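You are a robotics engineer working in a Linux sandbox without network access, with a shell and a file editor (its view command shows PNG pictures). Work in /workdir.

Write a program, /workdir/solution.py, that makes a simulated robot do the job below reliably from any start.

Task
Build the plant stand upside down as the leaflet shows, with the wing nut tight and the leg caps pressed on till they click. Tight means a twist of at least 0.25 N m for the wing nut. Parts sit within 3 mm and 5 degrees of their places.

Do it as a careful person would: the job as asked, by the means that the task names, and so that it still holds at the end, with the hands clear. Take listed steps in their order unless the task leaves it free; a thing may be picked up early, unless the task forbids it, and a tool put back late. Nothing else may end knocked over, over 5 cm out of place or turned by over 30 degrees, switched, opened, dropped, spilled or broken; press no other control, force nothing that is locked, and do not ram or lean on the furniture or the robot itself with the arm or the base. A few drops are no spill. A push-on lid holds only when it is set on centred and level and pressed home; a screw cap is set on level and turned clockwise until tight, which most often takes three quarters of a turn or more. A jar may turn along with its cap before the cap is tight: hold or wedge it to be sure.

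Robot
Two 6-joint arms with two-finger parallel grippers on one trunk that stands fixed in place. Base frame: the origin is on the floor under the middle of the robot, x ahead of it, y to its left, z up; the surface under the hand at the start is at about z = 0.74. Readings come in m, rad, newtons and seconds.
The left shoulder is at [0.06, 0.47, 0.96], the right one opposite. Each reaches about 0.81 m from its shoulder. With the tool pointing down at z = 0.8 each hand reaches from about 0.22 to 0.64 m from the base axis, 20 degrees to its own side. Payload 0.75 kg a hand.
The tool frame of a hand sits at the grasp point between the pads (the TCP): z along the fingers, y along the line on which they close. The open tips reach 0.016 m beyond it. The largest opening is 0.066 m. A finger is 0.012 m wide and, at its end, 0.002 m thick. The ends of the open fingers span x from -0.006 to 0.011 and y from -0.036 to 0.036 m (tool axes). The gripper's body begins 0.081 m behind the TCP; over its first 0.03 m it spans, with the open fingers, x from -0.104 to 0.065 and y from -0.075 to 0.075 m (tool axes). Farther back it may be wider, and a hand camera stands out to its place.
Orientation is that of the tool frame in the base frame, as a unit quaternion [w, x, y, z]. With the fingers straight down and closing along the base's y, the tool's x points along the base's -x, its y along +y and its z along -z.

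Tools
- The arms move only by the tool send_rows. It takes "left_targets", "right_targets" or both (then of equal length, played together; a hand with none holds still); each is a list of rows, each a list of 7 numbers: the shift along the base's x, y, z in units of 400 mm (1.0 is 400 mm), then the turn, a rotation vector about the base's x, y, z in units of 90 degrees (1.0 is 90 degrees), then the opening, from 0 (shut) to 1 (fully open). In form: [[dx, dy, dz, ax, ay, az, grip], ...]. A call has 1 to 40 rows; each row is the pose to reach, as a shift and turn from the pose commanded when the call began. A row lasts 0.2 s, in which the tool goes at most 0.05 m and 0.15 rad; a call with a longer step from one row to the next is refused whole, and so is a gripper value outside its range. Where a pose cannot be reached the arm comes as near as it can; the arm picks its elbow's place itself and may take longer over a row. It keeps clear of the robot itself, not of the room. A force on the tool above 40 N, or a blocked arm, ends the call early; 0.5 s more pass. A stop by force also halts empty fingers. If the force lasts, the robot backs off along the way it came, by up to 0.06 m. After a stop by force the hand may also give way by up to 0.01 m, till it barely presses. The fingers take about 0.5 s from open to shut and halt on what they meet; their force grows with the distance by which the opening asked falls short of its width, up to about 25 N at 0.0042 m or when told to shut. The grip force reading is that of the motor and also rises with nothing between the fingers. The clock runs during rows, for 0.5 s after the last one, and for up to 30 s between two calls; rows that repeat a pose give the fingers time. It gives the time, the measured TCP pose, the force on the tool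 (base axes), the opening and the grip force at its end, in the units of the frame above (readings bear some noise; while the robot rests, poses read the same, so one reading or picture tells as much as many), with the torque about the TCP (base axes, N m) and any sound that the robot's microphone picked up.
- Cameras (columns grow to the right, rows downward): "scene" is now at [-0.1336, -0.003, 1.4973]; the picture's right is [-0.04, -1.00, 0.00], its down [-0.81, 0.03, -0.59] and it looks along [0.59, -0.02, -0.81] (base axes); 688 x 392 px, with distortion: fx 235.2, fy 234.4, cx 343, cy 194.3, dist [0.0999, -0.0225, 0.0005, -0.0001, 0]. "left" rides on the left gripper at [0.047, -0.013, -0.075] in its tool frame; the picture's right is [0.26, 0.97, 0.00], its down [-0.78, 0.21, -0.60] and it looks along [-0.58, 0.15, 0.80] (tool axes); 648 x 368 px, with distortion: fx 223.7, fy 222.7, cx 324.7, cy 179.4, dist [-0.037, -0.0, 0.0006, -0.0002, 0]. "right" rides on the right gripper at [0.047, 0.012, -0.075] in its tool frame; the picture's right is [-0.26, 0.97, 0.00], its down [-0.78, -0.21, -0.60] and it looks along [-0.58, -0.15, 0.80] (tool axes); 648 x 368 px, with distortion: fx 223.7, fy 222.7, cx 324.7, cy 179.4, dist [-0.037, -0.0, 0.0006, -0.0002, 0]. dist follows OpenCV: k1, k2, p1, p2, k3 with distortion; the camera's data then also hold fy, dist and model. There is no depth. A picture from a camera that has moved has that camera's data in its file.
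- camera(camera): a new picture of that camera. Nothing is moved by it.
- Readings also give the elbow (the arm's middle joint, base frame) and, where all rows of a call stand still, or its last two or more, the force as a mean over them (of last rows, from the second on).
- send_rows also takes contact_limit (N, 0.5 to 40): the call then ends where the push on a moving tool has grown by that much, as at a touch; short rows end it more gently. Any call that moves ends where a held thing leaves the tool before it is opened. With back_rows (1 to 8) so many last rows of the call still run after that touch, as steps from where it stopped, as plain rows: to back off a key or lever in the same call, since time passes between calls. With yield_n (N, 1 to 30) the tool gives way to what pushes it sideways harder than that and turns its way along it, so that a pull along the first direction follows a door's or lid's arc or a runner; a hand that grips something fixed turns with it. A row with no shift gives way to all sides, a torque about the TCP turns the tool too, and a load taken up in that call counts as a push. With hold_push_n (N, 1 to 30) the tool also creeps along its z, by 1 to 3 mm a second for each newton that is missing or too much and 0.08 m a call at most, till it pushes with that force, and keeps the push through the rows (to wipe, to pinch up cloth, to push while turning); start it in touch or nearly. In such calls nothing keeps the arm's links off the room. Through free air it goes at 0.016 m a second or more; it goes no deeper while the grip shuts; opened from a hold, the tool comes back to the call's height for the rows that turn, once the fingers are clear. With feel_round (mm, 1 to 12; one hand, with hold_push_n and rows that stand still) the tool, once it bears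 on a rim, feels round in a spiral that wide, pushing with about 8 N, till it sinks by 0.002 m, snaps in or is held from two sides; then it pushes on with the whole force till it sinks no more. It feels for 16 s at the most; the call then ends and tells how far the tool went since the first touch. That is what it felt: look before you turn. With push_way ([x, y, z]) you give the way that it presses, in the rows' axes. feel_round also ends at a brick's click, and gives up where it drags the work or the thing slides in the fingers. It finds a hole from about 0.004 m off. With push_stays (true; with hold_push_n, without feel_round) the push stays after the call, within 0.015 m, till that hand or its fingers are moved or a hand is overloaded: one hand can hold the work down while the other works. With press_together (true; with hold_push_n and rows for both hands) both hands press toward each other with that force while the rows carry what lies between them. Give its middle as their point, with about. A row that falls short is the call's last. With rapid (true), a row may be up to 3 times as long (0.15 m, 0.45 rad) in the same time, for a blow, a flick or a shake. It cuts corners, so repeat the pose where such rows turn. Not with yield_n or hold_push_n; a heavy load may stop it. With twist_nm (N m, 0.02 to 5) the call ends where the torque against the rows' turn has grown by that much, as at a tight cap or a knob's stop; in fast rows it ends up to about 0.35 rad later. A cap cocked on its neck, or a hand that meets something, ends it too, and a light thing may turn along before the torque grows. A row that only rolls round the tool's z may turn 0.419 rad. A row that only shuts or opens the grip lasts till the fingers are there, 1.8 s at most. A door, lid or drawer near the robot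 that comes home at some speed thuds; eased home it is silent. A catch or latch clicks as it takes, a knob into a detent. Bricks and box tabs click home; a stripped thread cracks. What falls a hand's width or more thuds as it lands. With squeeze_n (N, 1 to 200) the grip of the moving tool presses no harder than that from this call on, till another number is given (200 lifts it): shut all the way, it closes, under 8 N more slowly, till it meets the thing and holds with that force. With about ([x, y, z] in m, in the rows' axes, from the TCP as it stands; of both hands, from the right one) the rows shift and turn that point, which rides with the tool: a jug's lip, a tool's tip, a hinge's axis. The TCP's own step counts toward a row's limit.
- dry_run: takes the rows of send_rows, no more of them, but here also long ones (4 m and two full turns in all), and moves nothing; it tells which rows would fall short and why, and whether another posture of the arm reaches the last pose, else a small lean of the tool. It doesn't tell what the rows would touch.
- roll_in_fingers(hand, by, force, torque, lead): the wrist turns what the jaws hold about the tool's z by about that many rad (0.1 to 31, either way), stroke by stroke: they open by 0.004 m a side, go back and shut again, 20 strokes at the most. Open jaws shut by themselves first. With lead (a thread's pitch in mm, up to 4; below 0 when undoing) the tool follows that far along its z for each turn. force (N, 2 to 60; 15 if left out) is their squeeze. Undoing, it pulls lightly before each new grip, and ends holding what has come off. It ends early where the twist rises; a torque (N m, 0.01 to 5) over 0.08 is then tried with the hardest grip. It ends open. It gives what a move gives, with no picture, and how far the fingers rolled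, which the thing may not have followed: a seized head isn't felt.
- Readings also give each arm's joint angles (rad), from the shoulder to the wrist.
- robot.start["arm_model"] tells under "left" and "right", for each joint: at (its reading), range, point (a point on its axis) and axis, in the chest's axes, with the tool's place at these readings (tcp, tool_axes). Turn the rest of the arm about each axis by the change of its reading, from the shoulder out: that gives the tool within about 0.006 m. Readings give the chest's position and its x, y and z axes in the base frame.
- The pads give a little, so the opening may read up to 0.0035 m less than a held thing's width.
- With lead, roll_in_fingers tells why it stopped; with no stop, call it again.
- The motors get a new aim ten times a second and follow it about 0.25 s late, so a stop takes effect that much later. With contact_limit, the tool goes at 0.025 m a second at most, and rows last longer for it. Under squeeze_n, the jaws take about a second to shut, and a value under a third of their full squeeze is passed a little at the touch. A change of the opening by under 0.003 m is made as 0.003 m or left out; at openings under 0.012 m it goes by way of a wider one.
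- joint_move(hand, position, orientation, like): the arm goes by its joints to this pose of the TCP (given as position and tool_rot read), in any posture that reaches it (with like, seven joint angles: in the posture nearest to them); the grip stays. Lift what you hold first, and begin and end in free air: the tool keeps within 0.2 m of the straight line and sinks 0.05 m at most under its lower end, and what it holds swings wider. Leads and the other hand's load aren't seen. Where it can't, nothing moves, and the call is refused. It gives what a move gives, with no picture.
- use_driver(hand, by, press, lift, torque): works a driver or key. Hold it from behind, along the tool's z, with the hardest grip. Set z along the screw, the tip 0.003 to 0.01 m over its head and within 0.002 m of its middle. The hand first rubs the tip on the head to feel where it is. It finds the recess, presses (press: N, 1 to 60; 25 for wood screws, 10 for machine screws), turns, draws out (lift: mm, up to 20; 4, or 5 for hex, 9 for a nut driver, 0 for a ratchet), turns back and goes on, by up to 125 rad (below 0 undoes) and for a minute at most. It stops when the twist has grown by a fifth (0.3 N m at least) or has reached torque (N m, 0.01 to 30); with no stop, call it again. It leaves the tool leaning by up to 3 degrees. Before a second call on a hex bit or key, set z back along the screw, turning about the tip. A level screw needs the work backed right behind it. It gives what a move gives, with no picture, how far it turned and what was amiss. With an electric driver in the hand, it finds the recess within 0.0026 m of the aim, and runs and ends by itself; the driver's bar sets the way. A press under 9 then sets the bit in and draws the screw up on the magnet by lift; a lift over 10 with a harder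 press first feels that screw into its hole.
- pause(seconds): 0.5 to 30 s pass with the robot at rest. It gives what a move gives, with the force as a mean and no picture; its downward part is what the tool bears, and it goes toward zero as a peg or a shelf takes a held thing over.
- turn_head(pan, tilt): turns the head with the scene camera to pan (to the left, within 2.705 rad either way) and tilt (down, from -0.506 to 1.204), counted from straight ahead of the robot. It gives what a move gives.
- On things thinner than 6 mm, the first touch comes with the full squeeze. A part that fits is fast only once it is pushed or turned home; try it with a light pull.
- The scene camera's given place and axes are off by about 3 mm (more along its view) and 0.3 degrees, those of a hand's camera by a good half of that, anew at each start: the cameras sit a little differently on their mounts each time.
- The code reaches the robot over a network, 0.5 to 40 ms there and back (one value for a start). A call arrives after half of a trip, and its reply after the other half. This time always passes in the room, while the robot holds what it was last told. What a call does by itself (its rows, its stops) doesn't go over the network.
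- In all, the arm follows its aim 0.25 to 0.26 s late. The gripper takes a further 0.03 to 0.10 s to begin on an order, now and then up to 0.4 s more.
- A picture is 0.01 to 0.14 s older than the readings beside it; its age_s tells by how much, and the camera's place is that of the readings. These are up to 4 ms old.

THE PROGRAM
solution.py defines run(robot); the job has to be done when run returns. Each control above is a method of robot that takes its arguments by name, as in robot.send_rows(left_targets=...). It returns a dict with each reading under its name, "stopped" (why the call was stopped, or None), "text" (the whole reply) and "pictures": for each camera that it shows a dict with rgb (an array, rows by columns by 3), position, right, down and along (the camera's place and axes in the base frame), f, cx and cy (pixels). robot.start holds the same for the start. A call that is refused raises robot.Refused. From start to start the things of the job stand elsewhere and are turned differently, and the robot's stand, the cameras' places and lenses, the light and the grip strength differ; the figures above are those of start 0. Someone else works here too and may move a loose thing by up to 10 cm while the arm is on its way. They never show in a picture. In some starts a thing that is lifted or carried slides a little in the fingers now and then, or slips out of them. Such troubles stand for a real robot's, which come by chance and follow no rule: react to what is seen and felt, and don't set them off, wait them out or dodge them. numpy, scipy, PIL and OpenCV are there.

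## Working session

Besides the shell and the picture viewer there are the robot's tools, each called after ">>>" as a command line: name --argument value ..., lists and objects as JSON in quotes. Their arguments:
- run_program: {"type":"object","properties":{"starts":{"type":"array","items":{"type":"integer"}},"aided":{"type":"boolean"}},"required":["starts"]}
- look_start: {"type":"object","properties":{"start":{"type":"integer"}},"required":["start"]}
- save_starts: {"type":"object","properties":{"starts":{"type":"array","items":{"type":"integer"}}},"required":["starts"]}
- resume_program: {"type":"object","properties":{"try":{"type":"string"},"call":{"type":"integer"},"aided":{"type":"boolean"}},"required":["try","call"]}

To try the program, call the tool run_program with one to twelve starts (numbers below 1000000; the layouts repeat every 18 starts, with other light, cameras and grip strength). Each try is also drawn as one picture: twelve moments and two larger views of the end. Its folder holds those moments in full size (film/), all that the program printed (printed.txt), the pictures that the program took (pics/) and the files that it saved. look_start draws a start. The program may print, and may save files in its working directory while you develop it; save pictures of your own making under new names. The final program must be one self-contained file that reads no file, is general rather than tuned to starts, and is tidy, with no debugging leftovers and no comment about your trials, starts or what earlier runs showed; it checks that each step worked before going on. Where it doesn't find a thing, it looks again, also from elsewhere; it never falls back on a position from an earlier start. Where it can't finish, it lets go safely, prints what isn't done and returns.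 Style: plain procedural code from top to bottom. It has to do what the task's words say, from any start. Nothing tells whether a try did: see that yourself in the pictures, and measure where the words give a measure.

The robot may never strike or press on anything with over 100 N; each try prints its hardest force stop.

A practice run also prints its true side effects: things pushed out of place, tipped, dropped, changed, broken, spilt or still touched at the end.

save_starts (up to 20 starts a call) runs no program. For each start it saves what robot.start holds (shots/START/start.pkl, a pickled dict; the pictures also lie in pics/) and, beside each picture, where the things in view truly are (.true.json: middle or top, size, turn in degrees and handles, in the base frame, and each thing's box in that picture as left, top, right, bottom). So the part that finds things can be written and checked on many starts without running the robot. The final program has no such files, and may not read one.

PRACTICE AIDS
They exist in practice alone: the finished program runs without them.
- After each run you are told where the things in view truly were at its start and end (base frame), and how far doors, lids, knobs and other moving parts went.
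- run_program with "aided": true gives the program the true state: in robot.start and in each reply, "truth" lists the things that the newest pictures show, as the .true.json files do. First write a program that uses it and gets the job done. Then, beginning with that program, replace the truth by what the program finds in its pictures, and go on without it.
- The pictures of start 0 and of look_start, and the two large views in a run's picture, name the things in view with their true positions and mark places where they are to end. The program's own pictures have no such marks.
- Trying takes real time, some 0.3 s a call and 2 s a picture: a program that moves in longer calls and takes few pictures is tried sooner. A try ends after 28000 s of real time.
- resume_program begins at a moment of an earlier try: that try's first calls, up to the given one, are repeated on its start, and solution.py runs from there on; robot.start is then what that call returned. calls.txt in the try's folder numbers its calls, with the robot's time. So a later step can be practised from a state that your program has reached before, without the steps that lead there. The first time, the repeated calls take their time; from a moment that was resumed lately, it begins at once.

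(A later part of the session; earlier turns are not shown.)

```bash
cd /workdir && cat src/p5_ways.py src/p6_look.py
```

```text
# ---------------------------------------------------------------- keeping clear
# A block is a list of boxes with a pose.

TRUNK = ([(-0.3, 0.14, -0.6, 0.6, 0.0, 0.95)], np.eye(4))


def obstacles(job, without=()):
    things = [thing for thing in job["things"] if thing["pose"] is not None and all(thing is not other for other in without)]
    return [(thing["model"]["boxes"], thing["pose"]) for thing in things] + job["fixtures"] + [TRUNK]


def clearance(blocks, points):
    """For each set of points (sets, points, 3), the distance to the nearest box, up to 5 cm."""
    gap = np.full(len(points), 0.05)
    low, high = points.min(1) - 0.05, points.max(1) + 0.05
    for boxes, pose in blocks:
        boxes = np.array(boxes)
        first, last = boxes[:, ::2].min(0), boxes[:, 1::2].max(0)
        middle, half = place_of(pose, (first + last) / 2), np.abs(pose[:3, :3]) @ (last - first) / 2
        sets = np.flatnonzero(np.all((high > middle - half) & (low < middle + half), axis=1))
        local = apply(inverse(pose), points[sets])
        near = np.all((local > first - 0.05) & (local < last + 0.05), axis=-1)
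        local, distance = local[near], 0.05
        for box in boxes:
            outside = np.maximum(box[::2] - local, local - box[1::2])
            distance = np.minimum(distance, np.linalg.norm(np.maximum(outside, 0), axis=1) + np.minimum(outside.max(1), 0))
        np.minimum.at(gap, sets[np.nonzero(near)[0]], distance)
    return gap


def room(blocks, poses, points):
    """Clearance of points that ride with the tool, from the table too."""
    placed = apply(poses, points)
    return np.minimum(clearance(blocks, placed), placed[..., 2].min(1) - TABLE)


def hand_points(arm):
    points = gripper_points(max(arm["opening"], arm["grip"] * FULL_OPENING))
    return np.vstack([points, apply(arm["hold"], arm["load"]["model"]["points"])]) if arm["load"] else points


def route(arm, start, goal, height, side, timing):
    """Joint angles along a way that rises, swings round the shoulder by a point to one side, and sinks."""
    hand, shoulder = arm["hand"], SHOULDER[arm["hand"]]
    ends = forward(hand, np.array([start, goal]))[:, :3, 3] - shoulder
    share = np.linspace(0, 1, 25)
    across = np.interp(share, (0.12, 0.88), (0, 1))
    bearing = np.interp(across, (0, 1), np.arctan2(ends[:, 1], ends[:, 0]))
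    places = np.interp(across, (0, 1), np.hypot(ends[:, 0], ends[:, 1]))[:, None] * about(2, bearing)[..., 0]
    places += np.interp(across, (0, 0.4, 0.6, 1), (0, 1, 1, 0))[:, None] * side
    if height < 0:
        places[:, 2] = np.interp(share, (0.2, 0.45, 0.55, 0.8), (ends[0, 2], *[ends[:, 2].min()] * 2, ends[1, 2]))
    else:
        places[:, 2] = np.interp(share, (0, 0.12, 0.88, 1), (ends[0, 2], *[ends[:, 2].max() + height] * 2, ends[1, 2]))
    axes = forward(hand, start + np.interp(share, timing, (0, 1))[:, None] * (goal - start))[:, :3, :3]
    wrists = places - HAND_LENGTH * axes[..., 2]
    longest = np.linalg.norm(wrist_of(forward(hand, JOINT_LOW + arm["offsets"])) - shoulder)
    radius = np.linalg.norm(wrists[:, :2], axis=1)
    wrists[:, :2] *= (np.clip(radius, 0.2, np.sqrt(np.maximum(longest ** 2 - wrists[:, 2] ** 2, 0.04))) / radius)[:, None]
    track = backward(hand, frame(axes, shoulder + wrists + HAND_LENGTH * axes[..., 2]))
    track[0], track[-1] = start, goal
    return track


def drivable(arm, track):
    readings, steps = track[1:-1] - arm["offsets"], np.diff(track, axis=0)
    if np.abs(steps).max() > 1.6 or np.any((readings < JOINT_LOW - 0.02) | (readings > JOINT_HIGH + 0.02)):
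        return False
    return arm["burden"][0] < 0.3 or np.minimum(steps[:, 1], 0) @ overloaded(arm["hand"], track[:-1], arm["burden"]) > -0.012


def find_way(job, arm, goal):
    """The cheapest way with room to spare; a load is carried low."""
    hand, blocks, points = arm["hand"], obstacles(job, [arm["load"]]), hand_points(arm)
    start, end = true_joints(arm), backward(hand, goal)
    sides = [np.zeros(3)] + [reach * about(2, angle)[:, 0] for reach in (0.06, 0.13) for angle in np.arange(8) * np.pi / 4]
    options = [(max(height, -0.01) * (3 if arm["load"] else 0.3) + np.linalg.norm(side) + 0.01 * k, height, side, timing)
               for height in (-1, 0, 0.015, 0.035, 0.07, 0.11, 0.15, 0.2) for side in sides
               for k, timing in enumerate([(0.12, 0.88), (0.42, 0.58), (0.12, 0.4), (0.6, 0.88)])]
    ends = room(blocks, forward(hand, np.array([start, end])), points)
    best = (-0.007, None)
    for _, height, side, timing in sorted(options, key=lambda option: option[0]):
        track = route(arm, start, end, height, side, timing)
        if not drivable(arm, track):
            continue
        for count in (9, 25, 97):
            steps = np.linspace(0, len(track) - 1, count)
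            poses = forward(hand, np.array([np.interp(steps, np.arange(len(track)), joint) for joint in track.T]).T)
            gone = np.linalg.norm(poses[:, None, :3] - poses[[0, -1], :3], axis=2) @ (0.05, 0.05, 0.05, 1)
            wanted = np.minimum((ends - 0.003 + 0.15 * gone).min(1), 0.012 if arm["load"] else 0.025)
            spare = (room(blocks, poses, points) - wanted).min()
            if spare <= best[0]:
                break
        else:
            best = (spare, track)
            if spare >= 0:
                break
    if best[1] is None:
        raise Setback("there is no free way for the %s arm" % hand)
    if best[0] < 0: note("tight way", hand, round(best[0], 4))  #D
    return best[1]


def travel(job, arm, goal):
    """Go to a pose round whatever is in the way, with the other arm parked."""
    if not job[OTHER_HAND[arm["hand"]]]["parked"]:
        park(job, job[OTHER_HAND[arm["hand"]]])
    drive(job, arm, goal)


def drive(job, arm, goal):
    track = find_way(job, arm, goal)
    kept = [track[0]]
    for joints in track[1:-1]:
        if np.abs(joints - kept[-1]).max() > 0.02:
            kept.append(joints)
    arm["parked"] = False
    follow(job, arm, kept[1:] + [track[-1]], 0.025 if arm["load"] else 0.04)


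def park(job, arm):
    """Fold the arm beside its shoulder, out of the scene camera's view."""
    if not arm["parked"]:
        outward = np.sign(SHOULDER[arm["hand"]][1]) * 0.55
        drive(job, arm, frame(pointing_down(outward), SHOULDER[arm["hand"]] + about(2, outward) @ (0.25, 0, 0.06)))
        arm["parked"] = True


# ---------------------------------------------------------------- looking at known things

def hand_view(job, arm):
    picture = job["robot"].camera(camera=arm["hand"])["pictures"][arm["hand"]]
    view = make_view(picture, tool_pose(arm) @ arm["mount"])
    view["blind"] = finger_mask(view, arm["mount"], arm["opening"])
    record(job, arm, picture)  #D
    return view


def scene_view(job):
    for hand in HANDS:
        park(job, job[hand])
    picture = job["robot"].camera(camera="scene")["pictures"]["scene"]
    record(job, None, picture)  #D
    return make_view(picture)


def calibrate_mount(arm, picture):
    """Find where the camera sits on the gripper from the outlines of the fingers."""
    arm["lens"] = make_view(picture)
    fit = refine(arm["lens"], finger_model(arm["opening"]), inverse(CAMERA_MOUNT[arm["hand"]]),
                 trust(0.0015, 0.0015, 0.002, 0.003, 0.003, 0.003), spreads=(8, 6, 4, 2.5, 1.5, 1))
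    note("mount", round(fit["share"], 2))  #D
    if fit["share"] > 0.7:
        arm["mount"] = inverse(fit["pose"])
    return fit["share"] > 0.7


def neighbours(job, view, thing):
    """The other things, in the camera frame, as far as they can hide this one."""
    back, others = inverse(view["pose"]), []
    for other in job["things"]:
        holders = [job[hand] for hand in HANDS if job[hand]["load"] is other]
        pose = tool_pose(holders[0]) @ holders[0]["hold"] if holders else other["pose"]
        if other is not thing and pose is not None:
            others.append((other["model"]["solids"][other["kind"] == "top":], back @ pose))
    return others


def resting_prior(pose, slack):
    """A thing at rest may be shifted and turned, but its height and tilt are nearly known."""
    axes = np.kron(np.eye(2), pose[:3, :3])
    return axes.T @ trust(0.02, 0.02, 0.003 * slack, 0.012 * slack, 0.012 * slack, 0.2) @ axes


def fit_resting(job, view, thing, pose, slack=1.0, model=None):
    """Fit a thing that rests near this pose; the result is in the base frame."""
    fit = refine(view, model or thing["model"], inverse(view["pose"]) @ pose, resting_prior(pose, slack), neighbours(job, view, thing))
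    return dict(fit, pose=view["pose"] @ fit["pose"])


def convincing(fit):
    return fit["share"] > 0.66 and fit["count"] >= 25


def merit(fit):
    return fit["share"] ** 2 * fit["count"]


def search_near(job, view, thing, pose, span, turn, slack=1.0):
    """The best fit within this distance and turn of a pose."""
    yaws = np.linspace(-turn, turn, 1 + 2 * int(np.ceil(turn / (0.04 if thing["kind"] == "top" else 0.1))))
    return max((fit_resting(job, view, thing, trial, slack) for trial in sweep(view, thing["model"], pose, span, yaws)[:3]), key=merit)


def viewpoints(job, arm, target, distance, lowest):
    """Tool poses within reach from which the camera sees the target past the fingers."""
    yaw, heading, lean = np.meshgrid(np.arange(16) * np.pi / 8, (-0.6, 0, 0.6), (0, 0.25, 0.5, 0.75, 1.0))
    outward = np.arctan2(*(target - SHOULDER[arm["hand"]])[1::-1]) + heading.ravel()
    axes = pointing_down(outward, lean.ravel()) @ about(2, yaw.ravel())
    poses = frame(axes, target - axes @ (arm["mount"][:3, 3] + distance * np.array([-0.26, 0, 0.966])))
    poses = poses[reachable(arm, poses, 0.08) & (poses[:, 2, 3] > lowest)]
    return poses[room(obstacles(job), poses, gripper_points(FULL_OPENING)) > 0.03] if len(poses) else poses


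def solve_offsets(arm, sightings, top_pose):
    """The joint offsets and the top's place that best explain the sightings, and the worst misfit."""
    def misfits(values):
        top = nudged(top_pose, np.r_[values[6:8], 0, 0, 0, values[8]])
        errors = []
        for joints, seen in sightings:
            read, true = forward(arm["hand"], joints + values[:6]), top @ inverse(seen) @ inverse(arm["mount"])
            errors += [(true[:3, 3] - read[:3, 3]) / 0.0015, difference(read, true)[3:] / 0.005]
        return np.concatenate(errors + [values / (0.01, 0.02, 0.02, 0.02, 0.03, 0.07, 0.006, 0.006, 0.012)])

    values = np.zeros(9)
    for _ in range(4):
        errors = misfits(values)
        slopes = np.array([misfits(values + step) - errors for step in 1e-5 * np.eye(9)]).T / 1e-5
        values = values - np.linalg.lstsq(slopes, errors, rcond=None)[0]
    return values[:6], nudged(top_pose, np.r_[values[6:8], 0, 0, 0, values[8]]), np.abs(misfits(values)).max()


def calibrate_arm(job, arm):
    """Look at the top from several postures and work out by how much the joints read wrong."""
    top, sightings = job["top"], []
    arm["offsets"], first_pose = np.zeros(6), top["pose"]
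    poses = np.concatenate([viewpoints(job, arm, top["pose"][:3, 3], distance, 0.9) for distance in (0.26, 0.32, 0.38)])
    joints = backward(arm["hand"], poses)
    scaled = joints * (2, 2, 1, 1, 1, 0.5)
    chosen = [(np.abs(joints[:, [3, 5]]).sum(1) - joints[:, 4] + job["chance"].random(len(poses))).argmin()]
    while len(chosen) < 5:
        chosen.append(np.linalg.norm(scaled[:, None] - scaled[chosen], axis=2).min(1).argmax())
    for k in chosen[:1] + sorted(chosen[1:], key=lambda k: joints[k, 5]):
        if not reachable(arm, poses[k]):
            continue
        travel(job, arm, poses[k])
        view = hand_view(job, arm)
        fit = search_near(job, view, top, top["pose"], 0.045, 0.16, slack=6)
        note("  calib", fit["count"], round(fit["share"], 2), end=" ")  #D
        if convincing(fit):
            sightings.append((arm["joints"], inverse(view["pose"]) @ fit["pose"]))
            arm["offsets"], top["pose"], misfit = solve_offsets(arm, sightings, first_pose)
            note(round(misfit, 1), mm(arm["offsets"]))  #D
    if len(sightings) < 3 or misfit > 6:
        arm["offsets"], top["pose"] = np.zeros(6), None
        raise Setback("the top is not where it was")
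    arm["calibrated"] = True
```

```bash
cd /workdir && cat src/p7_survey.py
```

```text
# ---------------------------------------------------------------- finding things anywhere on the table
# Pictures are laid out on a ground grid. Patches of the right colour are tried with the models.

CELL = 0.004
GROUND = np.stack(np.meshgrid(np.arange(0.12, 1.0, CELL), np.arange(-0.72, 0.72, CELL), [TABLE], indexing="ij"), -1)[:, :, 0]
GREEN, GREY, WARM = range(3)
TINTS = np.array([(0, 0), (0.22, 0.2), (0.38, -0.25)])
PATCHES = dict(top=(WARM, 0.16, 0.02), leg=(WARM, 0.06, 0.003), disc=(GREY, 0.06, 0.003), cap=(GREY, 0.02, 0.01), nut=(GREY, 0.02, 0.008))
LOOKOUTS = [(0.36, -0.42), (0.54, -0.34), (0.34, -0.2), (0.5, 0.32), (0.32, 0.36), (0.27, 0.04), (0.56, 0.1), (0.56, -0.14), (0.5, -0.56)]


def ground_pixels(view, height):
    """The pixel of each grid cell at this height, and whether the picture shows it."""
    points = apply(inverse(view["pose"]), GROUND.reshape(-1, 3) + UP * height)
    shown = in_sight(view, points, [([box_solid(TRUNK[0][0])], inverse(view["pose"]))])
    shown &= np.hypot(points[:, 0], points[:, 1]) < 1.8 * points[:, 2]
    pixels = np.where(shown[:, None], np.rint(project(view, points)), 0).astype(int).reshape(GROUND.shape[:2] + (2,))
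    return (pixels[..., 1], pixels[..., 0]), shown.reshape(GROUND.shape[:2])


def colours(view):
    """Each pixel as green, grey or warm, judged against the table's own tint."""
    if "colours" not in view:
        light = np.log(cv2.GaussianBlur(view["image"], (0, 0), 0.7) + 6)
        tint = light[..., [0, 2]] - light[..., 1:2]
        pixels, shown = ground_pixels(view, 0)
        table = tint[pixels][shown & (GROUND[..., 0] < 0.8) & (tint[pixels].max(2) < -0.06)]
        tint -= np.median(table, 0) if len(table) > 100 else (-0.2, -0.22)
        view["colours"] = np.linalg.norm(tint[:, :, None] - TINTS, axis=3).argmin(2)
    return view["colours"]


def silhouettes(view, things):
    """The pixels that these things cover. The bare top counts as ground, but for its stud and pins."""
    back = inverse(view["pose"])
    corners = [apply(back @ thing["pose"], box_corners(np.add(box, (-0.003, 0.003) * 3)))
               for thing in things if thing["pose"] is not None for box in thing["model"]["boxes"]]
    return cv2.dilate(outline_mask(view, [box for box in corners if box[:, 2].min() > 0.02]), np.ones((3, 3), np.uint8)) > 0


def find_table(job, view):
    """The outline of the green table top, as far as it is seen."""
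    pixels, shown = ground_pixels(view, 0)
    green = cv2.morphologyEx((shown & (colours(view)[pixels] == GREEN)).astype(np.uint8), cv2.MORPH_OPEN, np.ones((9, 9), np.uint8))
    _, labels, stats, _ = cv2.connectedComponentsWithStats(green)
    cells = GROUND[labels == 1 + stats[1:, cv2.CC_STAT_AREA].argmax()][:, :2]
    job["table"] = prism(cv2.convexHull(cells.astype(np.float32))[:, 0], 0, 1)[:-2]


def inside_table(job, points):
    """How far points lie within the table's outline."""
    return (job["table"][:, 3] - points[..., :2] @ job["table"][:, :2].T).min(-1)


def find_fixtures(job, view):
    """The white leaflet and what else stands at the back, as stepped boxes that lean back like the leaflet."""
    pixels, shown = ground_pixels(view, 0)
    colour, light, within = colours(view)[pixels], view["image"][pixels].mean(2), shown & (inside_table(job, GROUND) > 0.02)
    white = (colour == GREY) & (light > 1.5 * np.median(light[within & (colour == GREEN)])) & within
    white = cv2.morphologyEx(white.astype(np.uint8), cv2.MORPH_CLOSE, np.ones((11, 11), np.uint8))
    other = cv2.morphologyEx(white | (within & (colour != GREEN) & (GROUND[..., 0] > 0.74)), cv2.MORPH_OPEN, np.ones((13, 7), np.uint8))
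    for outline in cv2.findContours(other, cv2.RETR_EXTERNAL, cv2.CHAIN_APPROX_SIMPLE)[0]:
        cv2.fillConvexPoly(other, cv2.convexHull(outline), 1)
    job["fixtures"] = []
    for column in range(0, GROUND.shape[1] - 10, 10):
        cells = GROUND[:, column:column + 10][other[:, column:column + 10] > 0]
        if len(cells):
            front, left, right = cells[:, 0].min(), cells[:, 1].min() - 0.01, cells[:, 1].max() + 0.01
            job["fixtures"].append(([(front + 0.018 * k, 1.1, left, right, TABLE, TABLE + 0.068 * (k + 1)) for k in range(4)], np.eye(4)))


def support_height(job, point):
    top = job["top"]["pose"]
    on_top = top is not None and np.abs(place_of(inverse(top), point)[:2]).max() < TOP_HALF
    return TABLE + TOP_THICK * on_top


def patches(job, view, kind):
    """The middles of the patches that have this kind's colour and size and belong to nothing known."""
    colour, size, height = PATCHES[kind]
    known = [dict(thing, model=dict(boxes=thing["model"]["boxes"][thing["kind"] == "top" and colour == GREY:])) for thing in job["things"]]
    pixels, shown = ground_pixels(view, height)
    within = np.maximum(inside_table(job, GROUND), inside_table(job, GROUND + (0.1, 0, 0))) > 0.01
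    cover = ((colours(view) == colour) & ~silhouettes(view, known))[pixels] & shown
    cells = int(size / CELL) | 1
    score = cv2.blur(cover.astype(np.float32), (cells, cells))
    score = cv2.GaussianBlur(score, (0, 0), cells / 5) - 0.7 * cv2.blur(score, (3 * cells, 3 * cells))
    score *= within & (GROUND[..., 0] < 0.76)
    found = []
    while len(found) < 8 and score.max() > 0.2:
        point = GROUND.reshape(-1, 3)[score.argmax()] + UP * height
        score[np.linalg.norm(GROUND - point, axis=2) < max(size, 0.026)] = 0
        eye = view["pose"][:3, 3]
        raised = point + (eye - point) * TOP_THICK / (eye - point)[2]
        if clearance(job["fixtures"] + [TRUNK], point[None, None])[0] > 0:
            found.append(raised if support_height(job, raised) > TABLE else point)
    return found


def fit_patch(job, view, thing, point):
    """The best fit to a patch, in any of the ways that the thing can lie."""
    model, kind = thing["model"], thing["kind"]
    floor = TABLE + TOP_THICK if kind == "top" else support_height(job, point)
    fits = []
    for rest in RESTS[kind] if thing["dropped"] else RESTS[kind][:1]:
        pose = shifted(rest, np.r_[(point - place_of(rest, model["middle"]))[:2], floor])
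        turn = model["period"] / 2 if tilt_of(rest) < 0.01 else np.pi
        fits.append(search_near(job, view, thing, pose, 0.03 if kind in ("top", "leg") else 0.014, turn, 1 + 4 * thing["dropped"]))
    return max(fits, key=merit)


def at_rest(job, thing, pose):
    """A fitted pose, set exactly level on its support if it nearly is."""
    middle = place_of(pose, thing["model"]["middle"])
    floor = TABLE + TOP_THICK if thing["kind"] == "top" else support_height(job, middle)
    return levelled(pose, floor) if tilt_of(pose) < 0.05 and abs(pose[2, 3] - floor) < 0.006 else pose


def contrast(view, thing, pose):
    """The brightness of a thing over that of its surroundings."""
    inner = outline_mask(view, [apply(inverse(view["pose"]) @ pose, box_corners(box)) for box in thing["model"]["boxes"]])
    ring = cv2.dilate(inner, np.ones((13, 13), np.uint8)) > cv2.dilate(inner, np.ones((5, 5), np.uint8))
    light = view["image"].mean(2) + 3
    return np.percentile(light[inner > 0], 70) / np.percentile(light[ring], 70) if inner.any() and ring.any() else 1.0


def find_things(job, view, kinds, farthest=np.inf):
    """Look in one picture for the things of these kinds whose places are not known."""
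    for kind in kinds:
        missing = [thing for thing in job["things"] if thing["kind"] == kind and thing["pose"] is None]
        for point in patches(job, view, kind) if missing else ():
            if not missing or np.linalg.norm(point - view["pose"][:3, 3]) > farthest:
                continue
            fit = fit_patch(job, view, missing[0], point)
            pose = at_rest(job, missing[0], fit["pose"])
            note("   patch", kind, point.round(3), fit["count"], round(fit["share"], 2), round(contrast(view, missing[0], pose), 2)) if VERBOSE else 0  #D
            if not convincing(fit) or clearance(obstacles(job), place_of(pose, missing[0]["model"]["middle"])[None, None])[0] < 0:
                continue
            if kind not in ("cap", "nut") or (kind == "cap") == (contrast(view, missing[0], pose) < 0.62):
                note("  found", kind, pose[:3, 3].round(3), round(np.degrees(yaw_of(pose))), "tilt", round(tilt_of(pose), 2), fit["count"], round(fit["share"], 2))  #D
                missing.pop(0)["pose"] = pose


def look_toward(job, arm, target, distance):
    """Take a picture of a place from somewhere above it; each time from a little elsewhere."""
    poses = np.concatenate([viewpoints(job, arm, target, distance + more, TABLE + 0.06) for more in (0, 0.06)])
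    if len(poses) == 0:
        return None
    rays = target - place_of(poses, arm["mount"][:3, 3])
    slant = np.hypot(rays[:, 0], rays[:, 1]) / -rays[:, 2]
    effort = np.abs(backward(arm["hand"], poses) - true_joints(arm)) @ (0.5, 0.5, 0.5, 0.2, 0.2, 0.1)
    travel(job, arm, poses[(effort + slant + 3 * np.linalg.norm(rays, axis=1) + 0.5 * job["chance"].random(len(poses))).argmin()])
    return hand_view(job, arm)


def nearer_arm(job, place):
    return job["left" if place[1] > 0 else "right"]


def find_missing(job, kinds):
    """Find the things of these kinds: where they were last, then all over the table."""
    def missing():
        return [thing for thing in job["things"] if thing["kind"] in kinds and thing["pose"] is None]

    def search(target, distance):
        view = look_toward(job, nearer_arm(job, target), target, distance)
        if view:
            find_things(job, view, list(PATCHES), 0.45)

    for thing in missing():
        for distance in (0.2, 0.26):
            if thing["pose"] is None and thing["last place"] is not None:
                search(np.r_[thing["last place"][:2], TABLE], distance)
    if any(thing["kind"] in ("top", "leg", "disc") for thing in missing()):
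        find_things(job, scene_view(job), ("top", "leg", "disc"))
    for x, y in LOOKOUTS:
        if missing():
            search(np.array([x, y, TABLE]), 0.3)
    if missing():
        raise Setback("the %s is not to be seen" % missing()[0]["kind"])


def lose(thing, place=None):
    thing.update({"last place": thing["pose"][:3, 3] if place is None else place, "pose": None})


def see_again(job, view, thing, model=None):
    """The pose of a known thing as this picture shows it. If it has moved, the plan is void."""
    fit = fit_resting(job, view, thing, thing["pose"], model=model)
    if not convincing(fit) or fit["share"] < 0.8:
        fit = max(fit, search_near(job, view, thing, thing["pose"], 0.02, 0.3), key=merit)
    note("  see", thing["kind"], fit["count"], round(fit["share"], 2), mm(difference(thing["pose"], fit["pose"]))) if not convincing(fit) or VERBOSE else 0  #D
    if not convincing(fit):
        lose(thing)
        find_things(job, view, [thing["kind"]])
        raise Setback("the %s is not where it was" % thing["kind"])
    thing["pose"] = at_rest(job, thing, fit["pose"])
    return fit["pose"]
```

```bash
cd /workdir && cat src/p8_handle.py
```

```text
# ---------------------------------------------------------------- choosing grasps
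# A grasp is a tool pose in the frame of a thing. Costs are infinite for what cannot be done.

def grasp_set(yaws, pitches, height, depth, across=0.003):
    """The pads meet on the thing's axis at this height, and the tips reach that much farther."""
    yaw, pitch = (grid.ravel() for grid in np.meshgrid(yaws, pitches))
    axes = pointing_down(yaw, pitch)
    return frame(axes, np.outer(height + 0.0015 * np.abs(np.sin(pitch)), UP) - axes @ (across, 0, TIP[2] - depth))


QUARTERS, ALL_ROUND, PITCHES = np.arange(4) * np.pi / 2, np.arange(16) * np.pi / 8, np.arange(-7, 8) * 0.15
GRASPS = dict(top=grasp_set(ALL_ROUND, PITCHES, 0.017, 0.007), leg=grasp_set(QUARTERS, PITCHES, 0.105, 0.008),
              disc=grasp_set(ALL_ROUND, PITCHES, 0.0105, 0.004), cap=grasp_set(QUARTERS, PITCHES, 0.0125, 0.004),
              nut=grasp_set((0, np.pi), PITCHES, 0.0072, 0.0035))
DRAGGING_GRASPS = grasp_set(QUARTERS, PITCHES, 0.055, 0.007)
SCREWING_GRASPS = grasp_set((0, np.pi), [0], 0.0068, 0.0035, 0.0005)
WIDTH = dict(top=0.0098, leg=0.016, disc=0.029, nut=0.0195, cap=0.023)
MASS = dict(top=0.0, leg=0.63, disc=0.06, nut=0.02, cap=0.01)
BALANCE = dict(leg=(0.02, 0.02, 0.03))
FINGER_ROOM, HOVER = 0.022, 0.045


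def backed(poses, distance):
    return shifted(poses, -distance * poses[..., :3, 2])


def burden_of(kind, grasps):
    return MASS[kind], place_of(inverse(grasps), BALANCE.get(kind, (0, 0, 0)))


def too_heavy(arm, kind, poses, grasps):
    """For tool poses with their grasps, whether the shoulder could not raise the thing there."""
    mass, centres = burden_of(kind, grasps)
    if mass < 0.3:
        return np.zeros(poses.shape[:-2], bool)
    return overloaded(arm["hand"], backward(arm["hand"], poses), (mass * 1.05, centres[..., None, :]))


def hand_costs(arm, blocks, poses, width):
    """What it costs to have the open hand at these poses, and to come and go along the fingers."""
    costs = np.full(len(poses), np.inf)
    able = reachable(arm, poses, 0.03) & reachable(arm, backed(poses, HOVER), 0.01)
    if able.any():
        poses, points = poses[able], gripper_points(width + FINGER_ROOM)
        gap = np.min([clearance(blocks, apply(backed(poses, back), points)) for back in (0, HOVER / 2, HOVER)], 0)
        floor = apply(poses, points)[..., 2].min(1) - TABLE
        joints = backward(arm["hand"], poses) - arm["offsets"]
        cramp = np.maximum(0, 0.15 - np.minimum(joints - JOINT_LOW, JOINT_HIGH - joints)).sum(1)
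        lean = np.arccos(np.clip(-poses[:, 2, 2], -1, 1))
        cost = 60 * np.maximum(0, 0.015 - gap) + 3 * cramp + 0.7 * lean + 0.05 * np.abs(joints[:, 5])
        costs[able] = np.where((gap > 0.002) & (floor > 0.0012), cost, np.inf)
    return costs


def pick_costs(job, arm, thing, grasps, blocks=None, lifting=True):
    poses = thing["pose"] @ grasps
    costs = hand_costs(arm, blocks or obstacles(job), poses, grip_width(thing["kind"], grasps))
    return np.where(lifting & too_heavy(arm, thing["kind"], poses, grasps), np.inf, costs)


def grip_width(kind, grasps):
    """The nut is the wider when it is taken by the tips of its wings."""
    return 0.044 if kind == "nut" and np.abs(grasps[..., 0, 1]).min() > 0.7 else WIDTH[kind]


# ---------------------------------------------------------------- picking up and setting down

def held_pose(arm):
    return tool_pose(arm) @ arm["hold"]


def holding(arm):
    return abs(arm["opening"] - arm["width"] + 0.001) < (0.008 if arm["width"] > 0.04 else 0.0036)


def check_hold(job, arm, view):
    """See how the thing sits in the fingers now: it may have slid or swung."""
    kind, camera = arm["load"]["kind"], inverse(arm["mount"])
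    tilt = 0.05 if kind in ("leg", "top") else 0.006
    prior = trust(0.003, 0.003, 0.003, tilt, tilt, 0.03)
    fit = refine(view, arm["load"]["model"], camera @ arm["hold"], prior)
    if fit["share"] < 0.7:
        slides = [frame(about(1, swing), (0, 0, slide)) for slide in (0, 0.005, 0.01) for swing in np.linspace(-0.3, 0.3, 13)]
        pivot = frame(np.eye(3), TIP - (0, 0, 0.005))
        trials = [camera @ pivot @ slide @ inverse(pivot) @ arm["hold"] for slide in slides]
        fit = max([fit] + [refine(view, arm["load"]["model"], trial, prior) for trial in trials], key=merit)
    note("  hold", kind, fit["count"], round(fit["share"], 2), mm(difference(camera @ arm["hold"], fit["pose"]))) if VERBOSE or fit["share"] < 0.7 or np.abs(difference(camera @ arm["hold"], fit["pose"]) * (1, 1, 1, 0.1, 0.1, 0.1)).max() > 0.002 else 0  #D
    if not holding(arm):
        raise Setback("the %s has slipped" % kind)
    if fit["share"] > 0.5:
        arm["hold"] = arm["mount"] @ fit["pose"]
    return fit["share"] > 0.5


def take_hold(job, arm, thing, grasp):
    """Go to a thing, look, and shut the fingers on it."""
    arm["width"] = grip_width(thing["kind"], grasp)
    travel(job, arm, backed(thing["pose"] @ grasp, HOVER))
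    set_opening(job, arm, arm["width"] + FINGER_ROOM)
    for _ in range(3):
        seen = see_again(job, hand_view(job, arm), thing)
        if tilt_of(thing["pose"]) < 1e-6:
            seen = levelled(seen, seen[2, 3])
        if thing["kind"] == "disc":
            seen = seen @ upright(0, 0, 0, yaw_of(inverse(seen) @ tool_pose(arm) @ inverse(grasp)))
        change = difference(tool_pose(arm), backed(seen @ grasp, HOVER))
        if np.linalg.norm(change * (1, 1, 1, 0.05, 0.05, 0.05)) < 0.008:
            break
        if np.isinf(hand_costs(arm, obstacles(job), (thing["pose"] @ grasp)[None], arm["width"])[0]):
            raise Setback("the %s needs another grasp" % thing["kind"])
        glide(job, arm, backed(seen @ grasp, HOVER))
    glide(job, arm, backed(seen @ grasp, 0.003))
    settle(job, arm, seen @ grasp)
    set_opening(job, arm, 0)
    hold = inverse(tool_pose(arm)) @ seen
    note(" took", arm["hand"], thing["kind"], thing["pose"][:3, 3].round(3), "lean", round(np.arccos(-tool_pose(arm)[2, 2]), 2), "op", arm["opening"], mm(difference(hold @ grasp, np.eye(4))[:3]), "call", job["calls"])  #D
    if not holding(arm):
        open_and_leave(job, arm)
        raise Setback("the fingers missed the %s" % thing["kind"])
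    arm.update(load=thing, hold=hold)


def raise_load(job, arm, height):
    """Lift straight up; where the shoulder is too weak, by the elbow."""
    arm["burden"] = burden_of(arm["load"]["kind"], inverse(arm["hold"]))
    goal = shifted(tool_pose(arm), UP * height)
    if overloaded(arm["hand"], true_joints(arm), arm["burden"]):
        for _ in range(3):
            steer(job, arm, goal, TIP, 0.0001, 0.002)
    else:
        glide(job, arm, goal)


def pick(job, arm, thing, grasp):
    take_hold(job, arm, thing, grasp)
    raise_load(job, arm, 0.015)
    check_hold(job, arm, hand_view(job, arm))


def open_and_leave(job, arm):
    set_opening(job, arm, arm["width"] + FINGER_ROOM)
    glide(job, arm, backed(tool_pose(arm), HOVER))


def let_go(job, arm):
    thing = arm["load"]
    thing["pose"] = at_rest(job, thing, held_pose(arm))
    arm.update(load=None, burden=NO_BURDEN)
    follow(job, arm, [true_joints(arm)], free=False)
    open_and_leave(job, arm)


def set_down(job, arm, spot):
    travel(job, arm, shifted(spot, UP * 0.014) @ inverse(arm["hold"]))
    check_hold(job, arm, hand_view(job, arm))
    goal = shifted(spot, -UP * 0.002) @ inverse(arm["hold"])
    goal = shifted(goal, UP * max(0, support_height(job, spot[:3, 3]) - apply(goal, gripper_points(arm["opening"]))[:, 2].min()))
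    glide(job, arm, goal, 0.008, free=False)
    steer(job, arm, goal, TIP, free=False)
    let_go(job, arm)


def slide(job, arm, spot):
    """Drag what the fingers hold over the table to a spot, making up for the lag of the soft joints."""
    arm["burden"] = burden_of(arm["load"]["kind"], inverse(arm["hold"]))
    start, lag, done = tool_pose(arm), np.zeros(6), 0.0
    way = difference(start, levelled(spot, held_pose(arm)[2, 3]) @ inverse(arm["hold"]))
    stride = 0.02 / max(0.02, np.linalg.norm(way * (1, 1, 1, 0.1, 0.1, 0.1)))
    for _ in range(int(12 + 2 / stride)):
        behind = apart(tool_pose(arm), nudged(start, way * done))
        if done == 1 and behind < 0.005:
            break
        done = min(1, done + stride * (behind < 0.014))
        joints = backward(arm["hand"], nudged(start, way * done))
        follow(job, arm, [joints + lag], 0.012, free=False)
        lag += joints - true_joints(arm)
    note("  slid", round(done, 2), mm(behind), "steps", _, "lag", mm(lag), arm["force"])  #D
    check_hold(job, arm, hand_view(job, arm))
    let_go(job, arm)


# ---------------------------------------------------------------- moving things to better places

def free_spots(job, thing, rest, keep_free, on_top):
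    """Poses on the table, or on the bare top, at which a thing lying this way has room all round."""
    places = GROUND[::7, ::7].reshape(-1, 3)
    size = np.linalg.norm((thing["model"]["points"] - thing["model"]["middle"])[:, :2], axis=1).max()
    places = places[(inside_table(job, places) > size + 0.02) & (places[:, 0] < 0.62)]
    ring = np.vstack([round_edge(0, 0, 0.01, radius, 16)[:, :3] for radius in (size, size / 2, 0)])
    places = places[clearance(obstacles(job, [thing]) + keep_free, places[:, None] + ring) > (0.012 if size > 0.04 else 0.028)]
    if on_top:
        raised = apply(job["top"]["pose"], round_edge(0, 0, 0, 0.06, 12)[:, :3])
        places = np.vstack([places, raised[clearance(obstacles(job, [thing, job["top"]]), raised[:, None] + ring) > 0.035]])
    tipped = shifted(rest, -place_of(rest, thing["model"]["middle"]) * (1, 1, 0))
    yaws = ALL_ROUND + yaw_of(thing["pose"])
    return (frame(about(2, yaws), places[:, None]) @ tipped).reshape(-1, 4, 4)


def sliding_room(job, arm, thing, grasp, spot):
    """The clearance on the straight way over the table."""
    start = thing["pose"] @ grasp
    poses = np.array([nudged(start, difference(start, spot @ grasp) * share) for share in np.linspace(0, 1, 16)])
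    if not reachable(arm, poses).all():
        return -1.0
    points = np.vstack([gripper_points(WIDTH[thing["kind"]]), apply(inverse(grasp), thing["model"]["points"])])
    gaps = clearance(obstacles(job, [thing]), apply(poses, points))
    return (gaps - min(gaps[0] - 0.002, 0.008)).min()


def choose_spot(job, arm, thing, grasps, costs, rest, taker, wanted, keep_free=(), sliding=False):
    """A grasp, and a spot from which the taker can then lift the thing with a wanted grasp."""
    kind, hand, middle = thing["kind"], arm["hand"], thing["model"]["middle"]
    order = np.argsort(costs)[:min(16, np.isfinite(costs).sum())]
    spots = free_spots(job, thing, rest, list(keep_free), taker is not arm and not job["built"] and kind != "leg")
    if len(order) == 0 or len(spots) == 0:
        return None
    grasps, costs, blocks = grasps[order], costs[order], obstacles(job, [thing])
    later = spots[:, None] @ wanted
    able = reachable(taker, later, 0.1)
    able[able] = ~too_heavy(taker, kind, shifted(later[able], UP * 0.02), wanted[np.nonzero(able)[1]])
    spots = spots[able.any(1) | (len(wanted) == 0)]
    before, after = backward(hand, thing["pose"] @ grasps), backward(hand, spots[:, None] @ grasps)
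    places = place_of(spots, middle)
    stretch = np.linalg.norm((places - SHOULDER[taker["hand"]])[:, :2], axis=1)
    total = costs + np.abs(after - before) @ (0, 0, 0, 0.1, 0.1, 0.6 if sliding else 0.1)
    total += (5 * np.linalg.norm(places - place_of(thing["pose"], middle), axis=1) + 6 * np.maximum(0, np.abs(stretch - 0.38) - 0.07))[:, None]
    total[~reachable(arm, spots[:, None] @ grasps, 0.05)] = np.inf
    if not sliding:
        total[too_heavy(arm, kind, thing["pose"] @ grasps, grasps) & (after[..., 1] < before[:, 1] + 0.03)] = np.inf
    best = np.argsort(total, axis=None)[:min(1500, np.isfinite(total).sum())]
    spot, grasp = np.unravel_index(best, total.shape)
    total = total.ravel()[best] + hand_costs(arm, blocks, spots[spot] @ grasps[grasp], grip_width(kind, grasps))
    for k in np.argsort(total)[:min(400, np.isfinite(total).sum())]:
        if sliding and sliding_room(job, arm, thing, grasps[grasp[k]], spots[spot[k]]) < 0:
            continue
        if len(wanted) == 0 or pick_costs(job, taker, dict(thing, pose=spots[spot[k]]), wanted, blocks).min() < 2:
            return grasps[grasp[k]], spots[spot[k]]
    return None


def relocate(job, arm, thing, taker, wanted, keep_free=(), rest=None, grasps=None):
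    """Carry a thing to a better spot, or drag it if it is too heavy out there. False if neither can be done."""
    kind, rest = thing["kind"], RESTS[thing["kind"]][0] if rest is None else rest
    grasps = GRASPS[kind] if grasps is None else grasps
    plan = choose_spot(job, arm, thing, grasps, pick_costs(job, arm, thing, grasps, lifting=len(wanted) > 0), rest, taker, wanted, keep_free)
    if plan:
        note(" relocate", arm["hand"], kind, "to", plan[1][:3, 3].round(3))  #D
        pick(job, arm, thing, plan[0])
        set_down(job, arm, plan[1])
    elif kind == "leg" and thing["pose"][2, 3] < TABLE + 0.003:
        costs = pick_costs(job, arm, thing, DRAGGING_GRASPS, lifting=False)
        plan = choose_spot(job, arm, thing, DRAGGING_GRASPS, costs, rest, taker, wanted, keep_free, sliding=True)
        if plan:
            note(" drag", arm["hand"], kind, "to", plan[1][:3, 3].round(3))  #D
            take_hold(job, arm, thing, plan[0])
            slide(job, arm, plan[1])
    if plan:
        see_again(job, hand_view(job, arm), thing)
    return plan is not None


def loose(job, kind):
    return [thing for thing in job["things"] if thing["kind"] == kind and thing["pose"] is not None]


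def reach_to(arm, thing):
    return np.linalg.norm((thing["pose"][:3, 3] - SHOULDER[arm["hand"]])[:2])


def surroundings(pose, half):
    return [centred_box(half, half, -0.1, 0.2)], pose


def put_aside(job, thing, keep_free):
    """Move a thing out of the way, with whichever arm can."""
    arm = nearer_arm(job, thing["pose"][:3, 3] + (0, 0.1 * (thing["kind"] == "cap"), 0))
    for arm in (arm, job[OTHER_HAND[arm["hand"]]]):
        if relocate(job, arm, thing, arm, GRASPS[thing["kind"]][np.abs(GRASPS[thing["kind"]][:, 2, 2]) > 0.999], keep_free):
            return True
    return False


def make_ready(job, arm, thing, wanted):
    """One move toward having a thing where this arm can lift it with a wanted grasp."""
    other, kind = job[OTHER_HAND[arm["hand"]]], thing["kind"]
    by_stand = [surroundings(job["top"]["pose"], TOP_HALF + 0.01)]
    if relocate(job, arm, thing, arm, wanted, by_stand):
        return
    if thing["pose"][2, 3] > TABLE + 0.003 and relocate(job, arm, thing, arm, wanted[:0], by_stand):
        return
    if relocate(job, other, thing, arm, GRASPS[kind][::3]):
        return
    others = [near for near in job["things"] if near is not thing and near is not job["top"] and near["pose"] is not None]
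    way = thing["pose"][:3, 3] + 0.06 * about(2, np.arctan2(*(SHOULDER[arm["hand"]] - thing["pose"][:3, 3])[1::-1]))[:, 0]
    for near in sorted(others, key=lambda near: np.linalg.norm(near["pose"][:3, 3] - way))[:3]:
        if put_aside(job, near, by_stand + [surroundings(upright(*way), 0.13)]):
            return
    raise Setback("the %s cannot be reached" % kind)


def fetch(job, arm, kind, grasps, costs, place):
    """Pick up a loose part for a place, with one of these grasps, the costs of whose later use are given."""
    if np.isinf(costs).all():
        raise Setback("the place of the %s is out of reach" % kind)
    for _ in range(5):
        find_missing(job, ["top"] + [kind] * (not loose(job, kind)))
        things = sorted(loose(job, kind), key=lambda thing: reach_to(arm, thing))
        on_stand = [thing for thing in things if thing["pose"][2, 3] > TABLE + 0.003]
        things = on_stand or things
        totals = np.array([costs + pick_costs(job, arm, thing, grasps, lifting=apart(thing["pose"], place) > 0.015)
                           + 2 * reach_to(arm, thing) for thing in things])
        which, grasp = np.unravel_index(totals.argmin(), totals.shape)
        if np.isfinite(totals.min()) and costs[grasp] < costs.min() + 1.5:
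            pick(job, arm, things[which], grasps[grasp])
            return grasp
        make_ready(job, arm, things[0], grasps[np.argsort(costs)[:min(8, (costs < costs.min() + 1).sum())]])
    raise Setback("the %s cannot be brought within reach" % kind)
```

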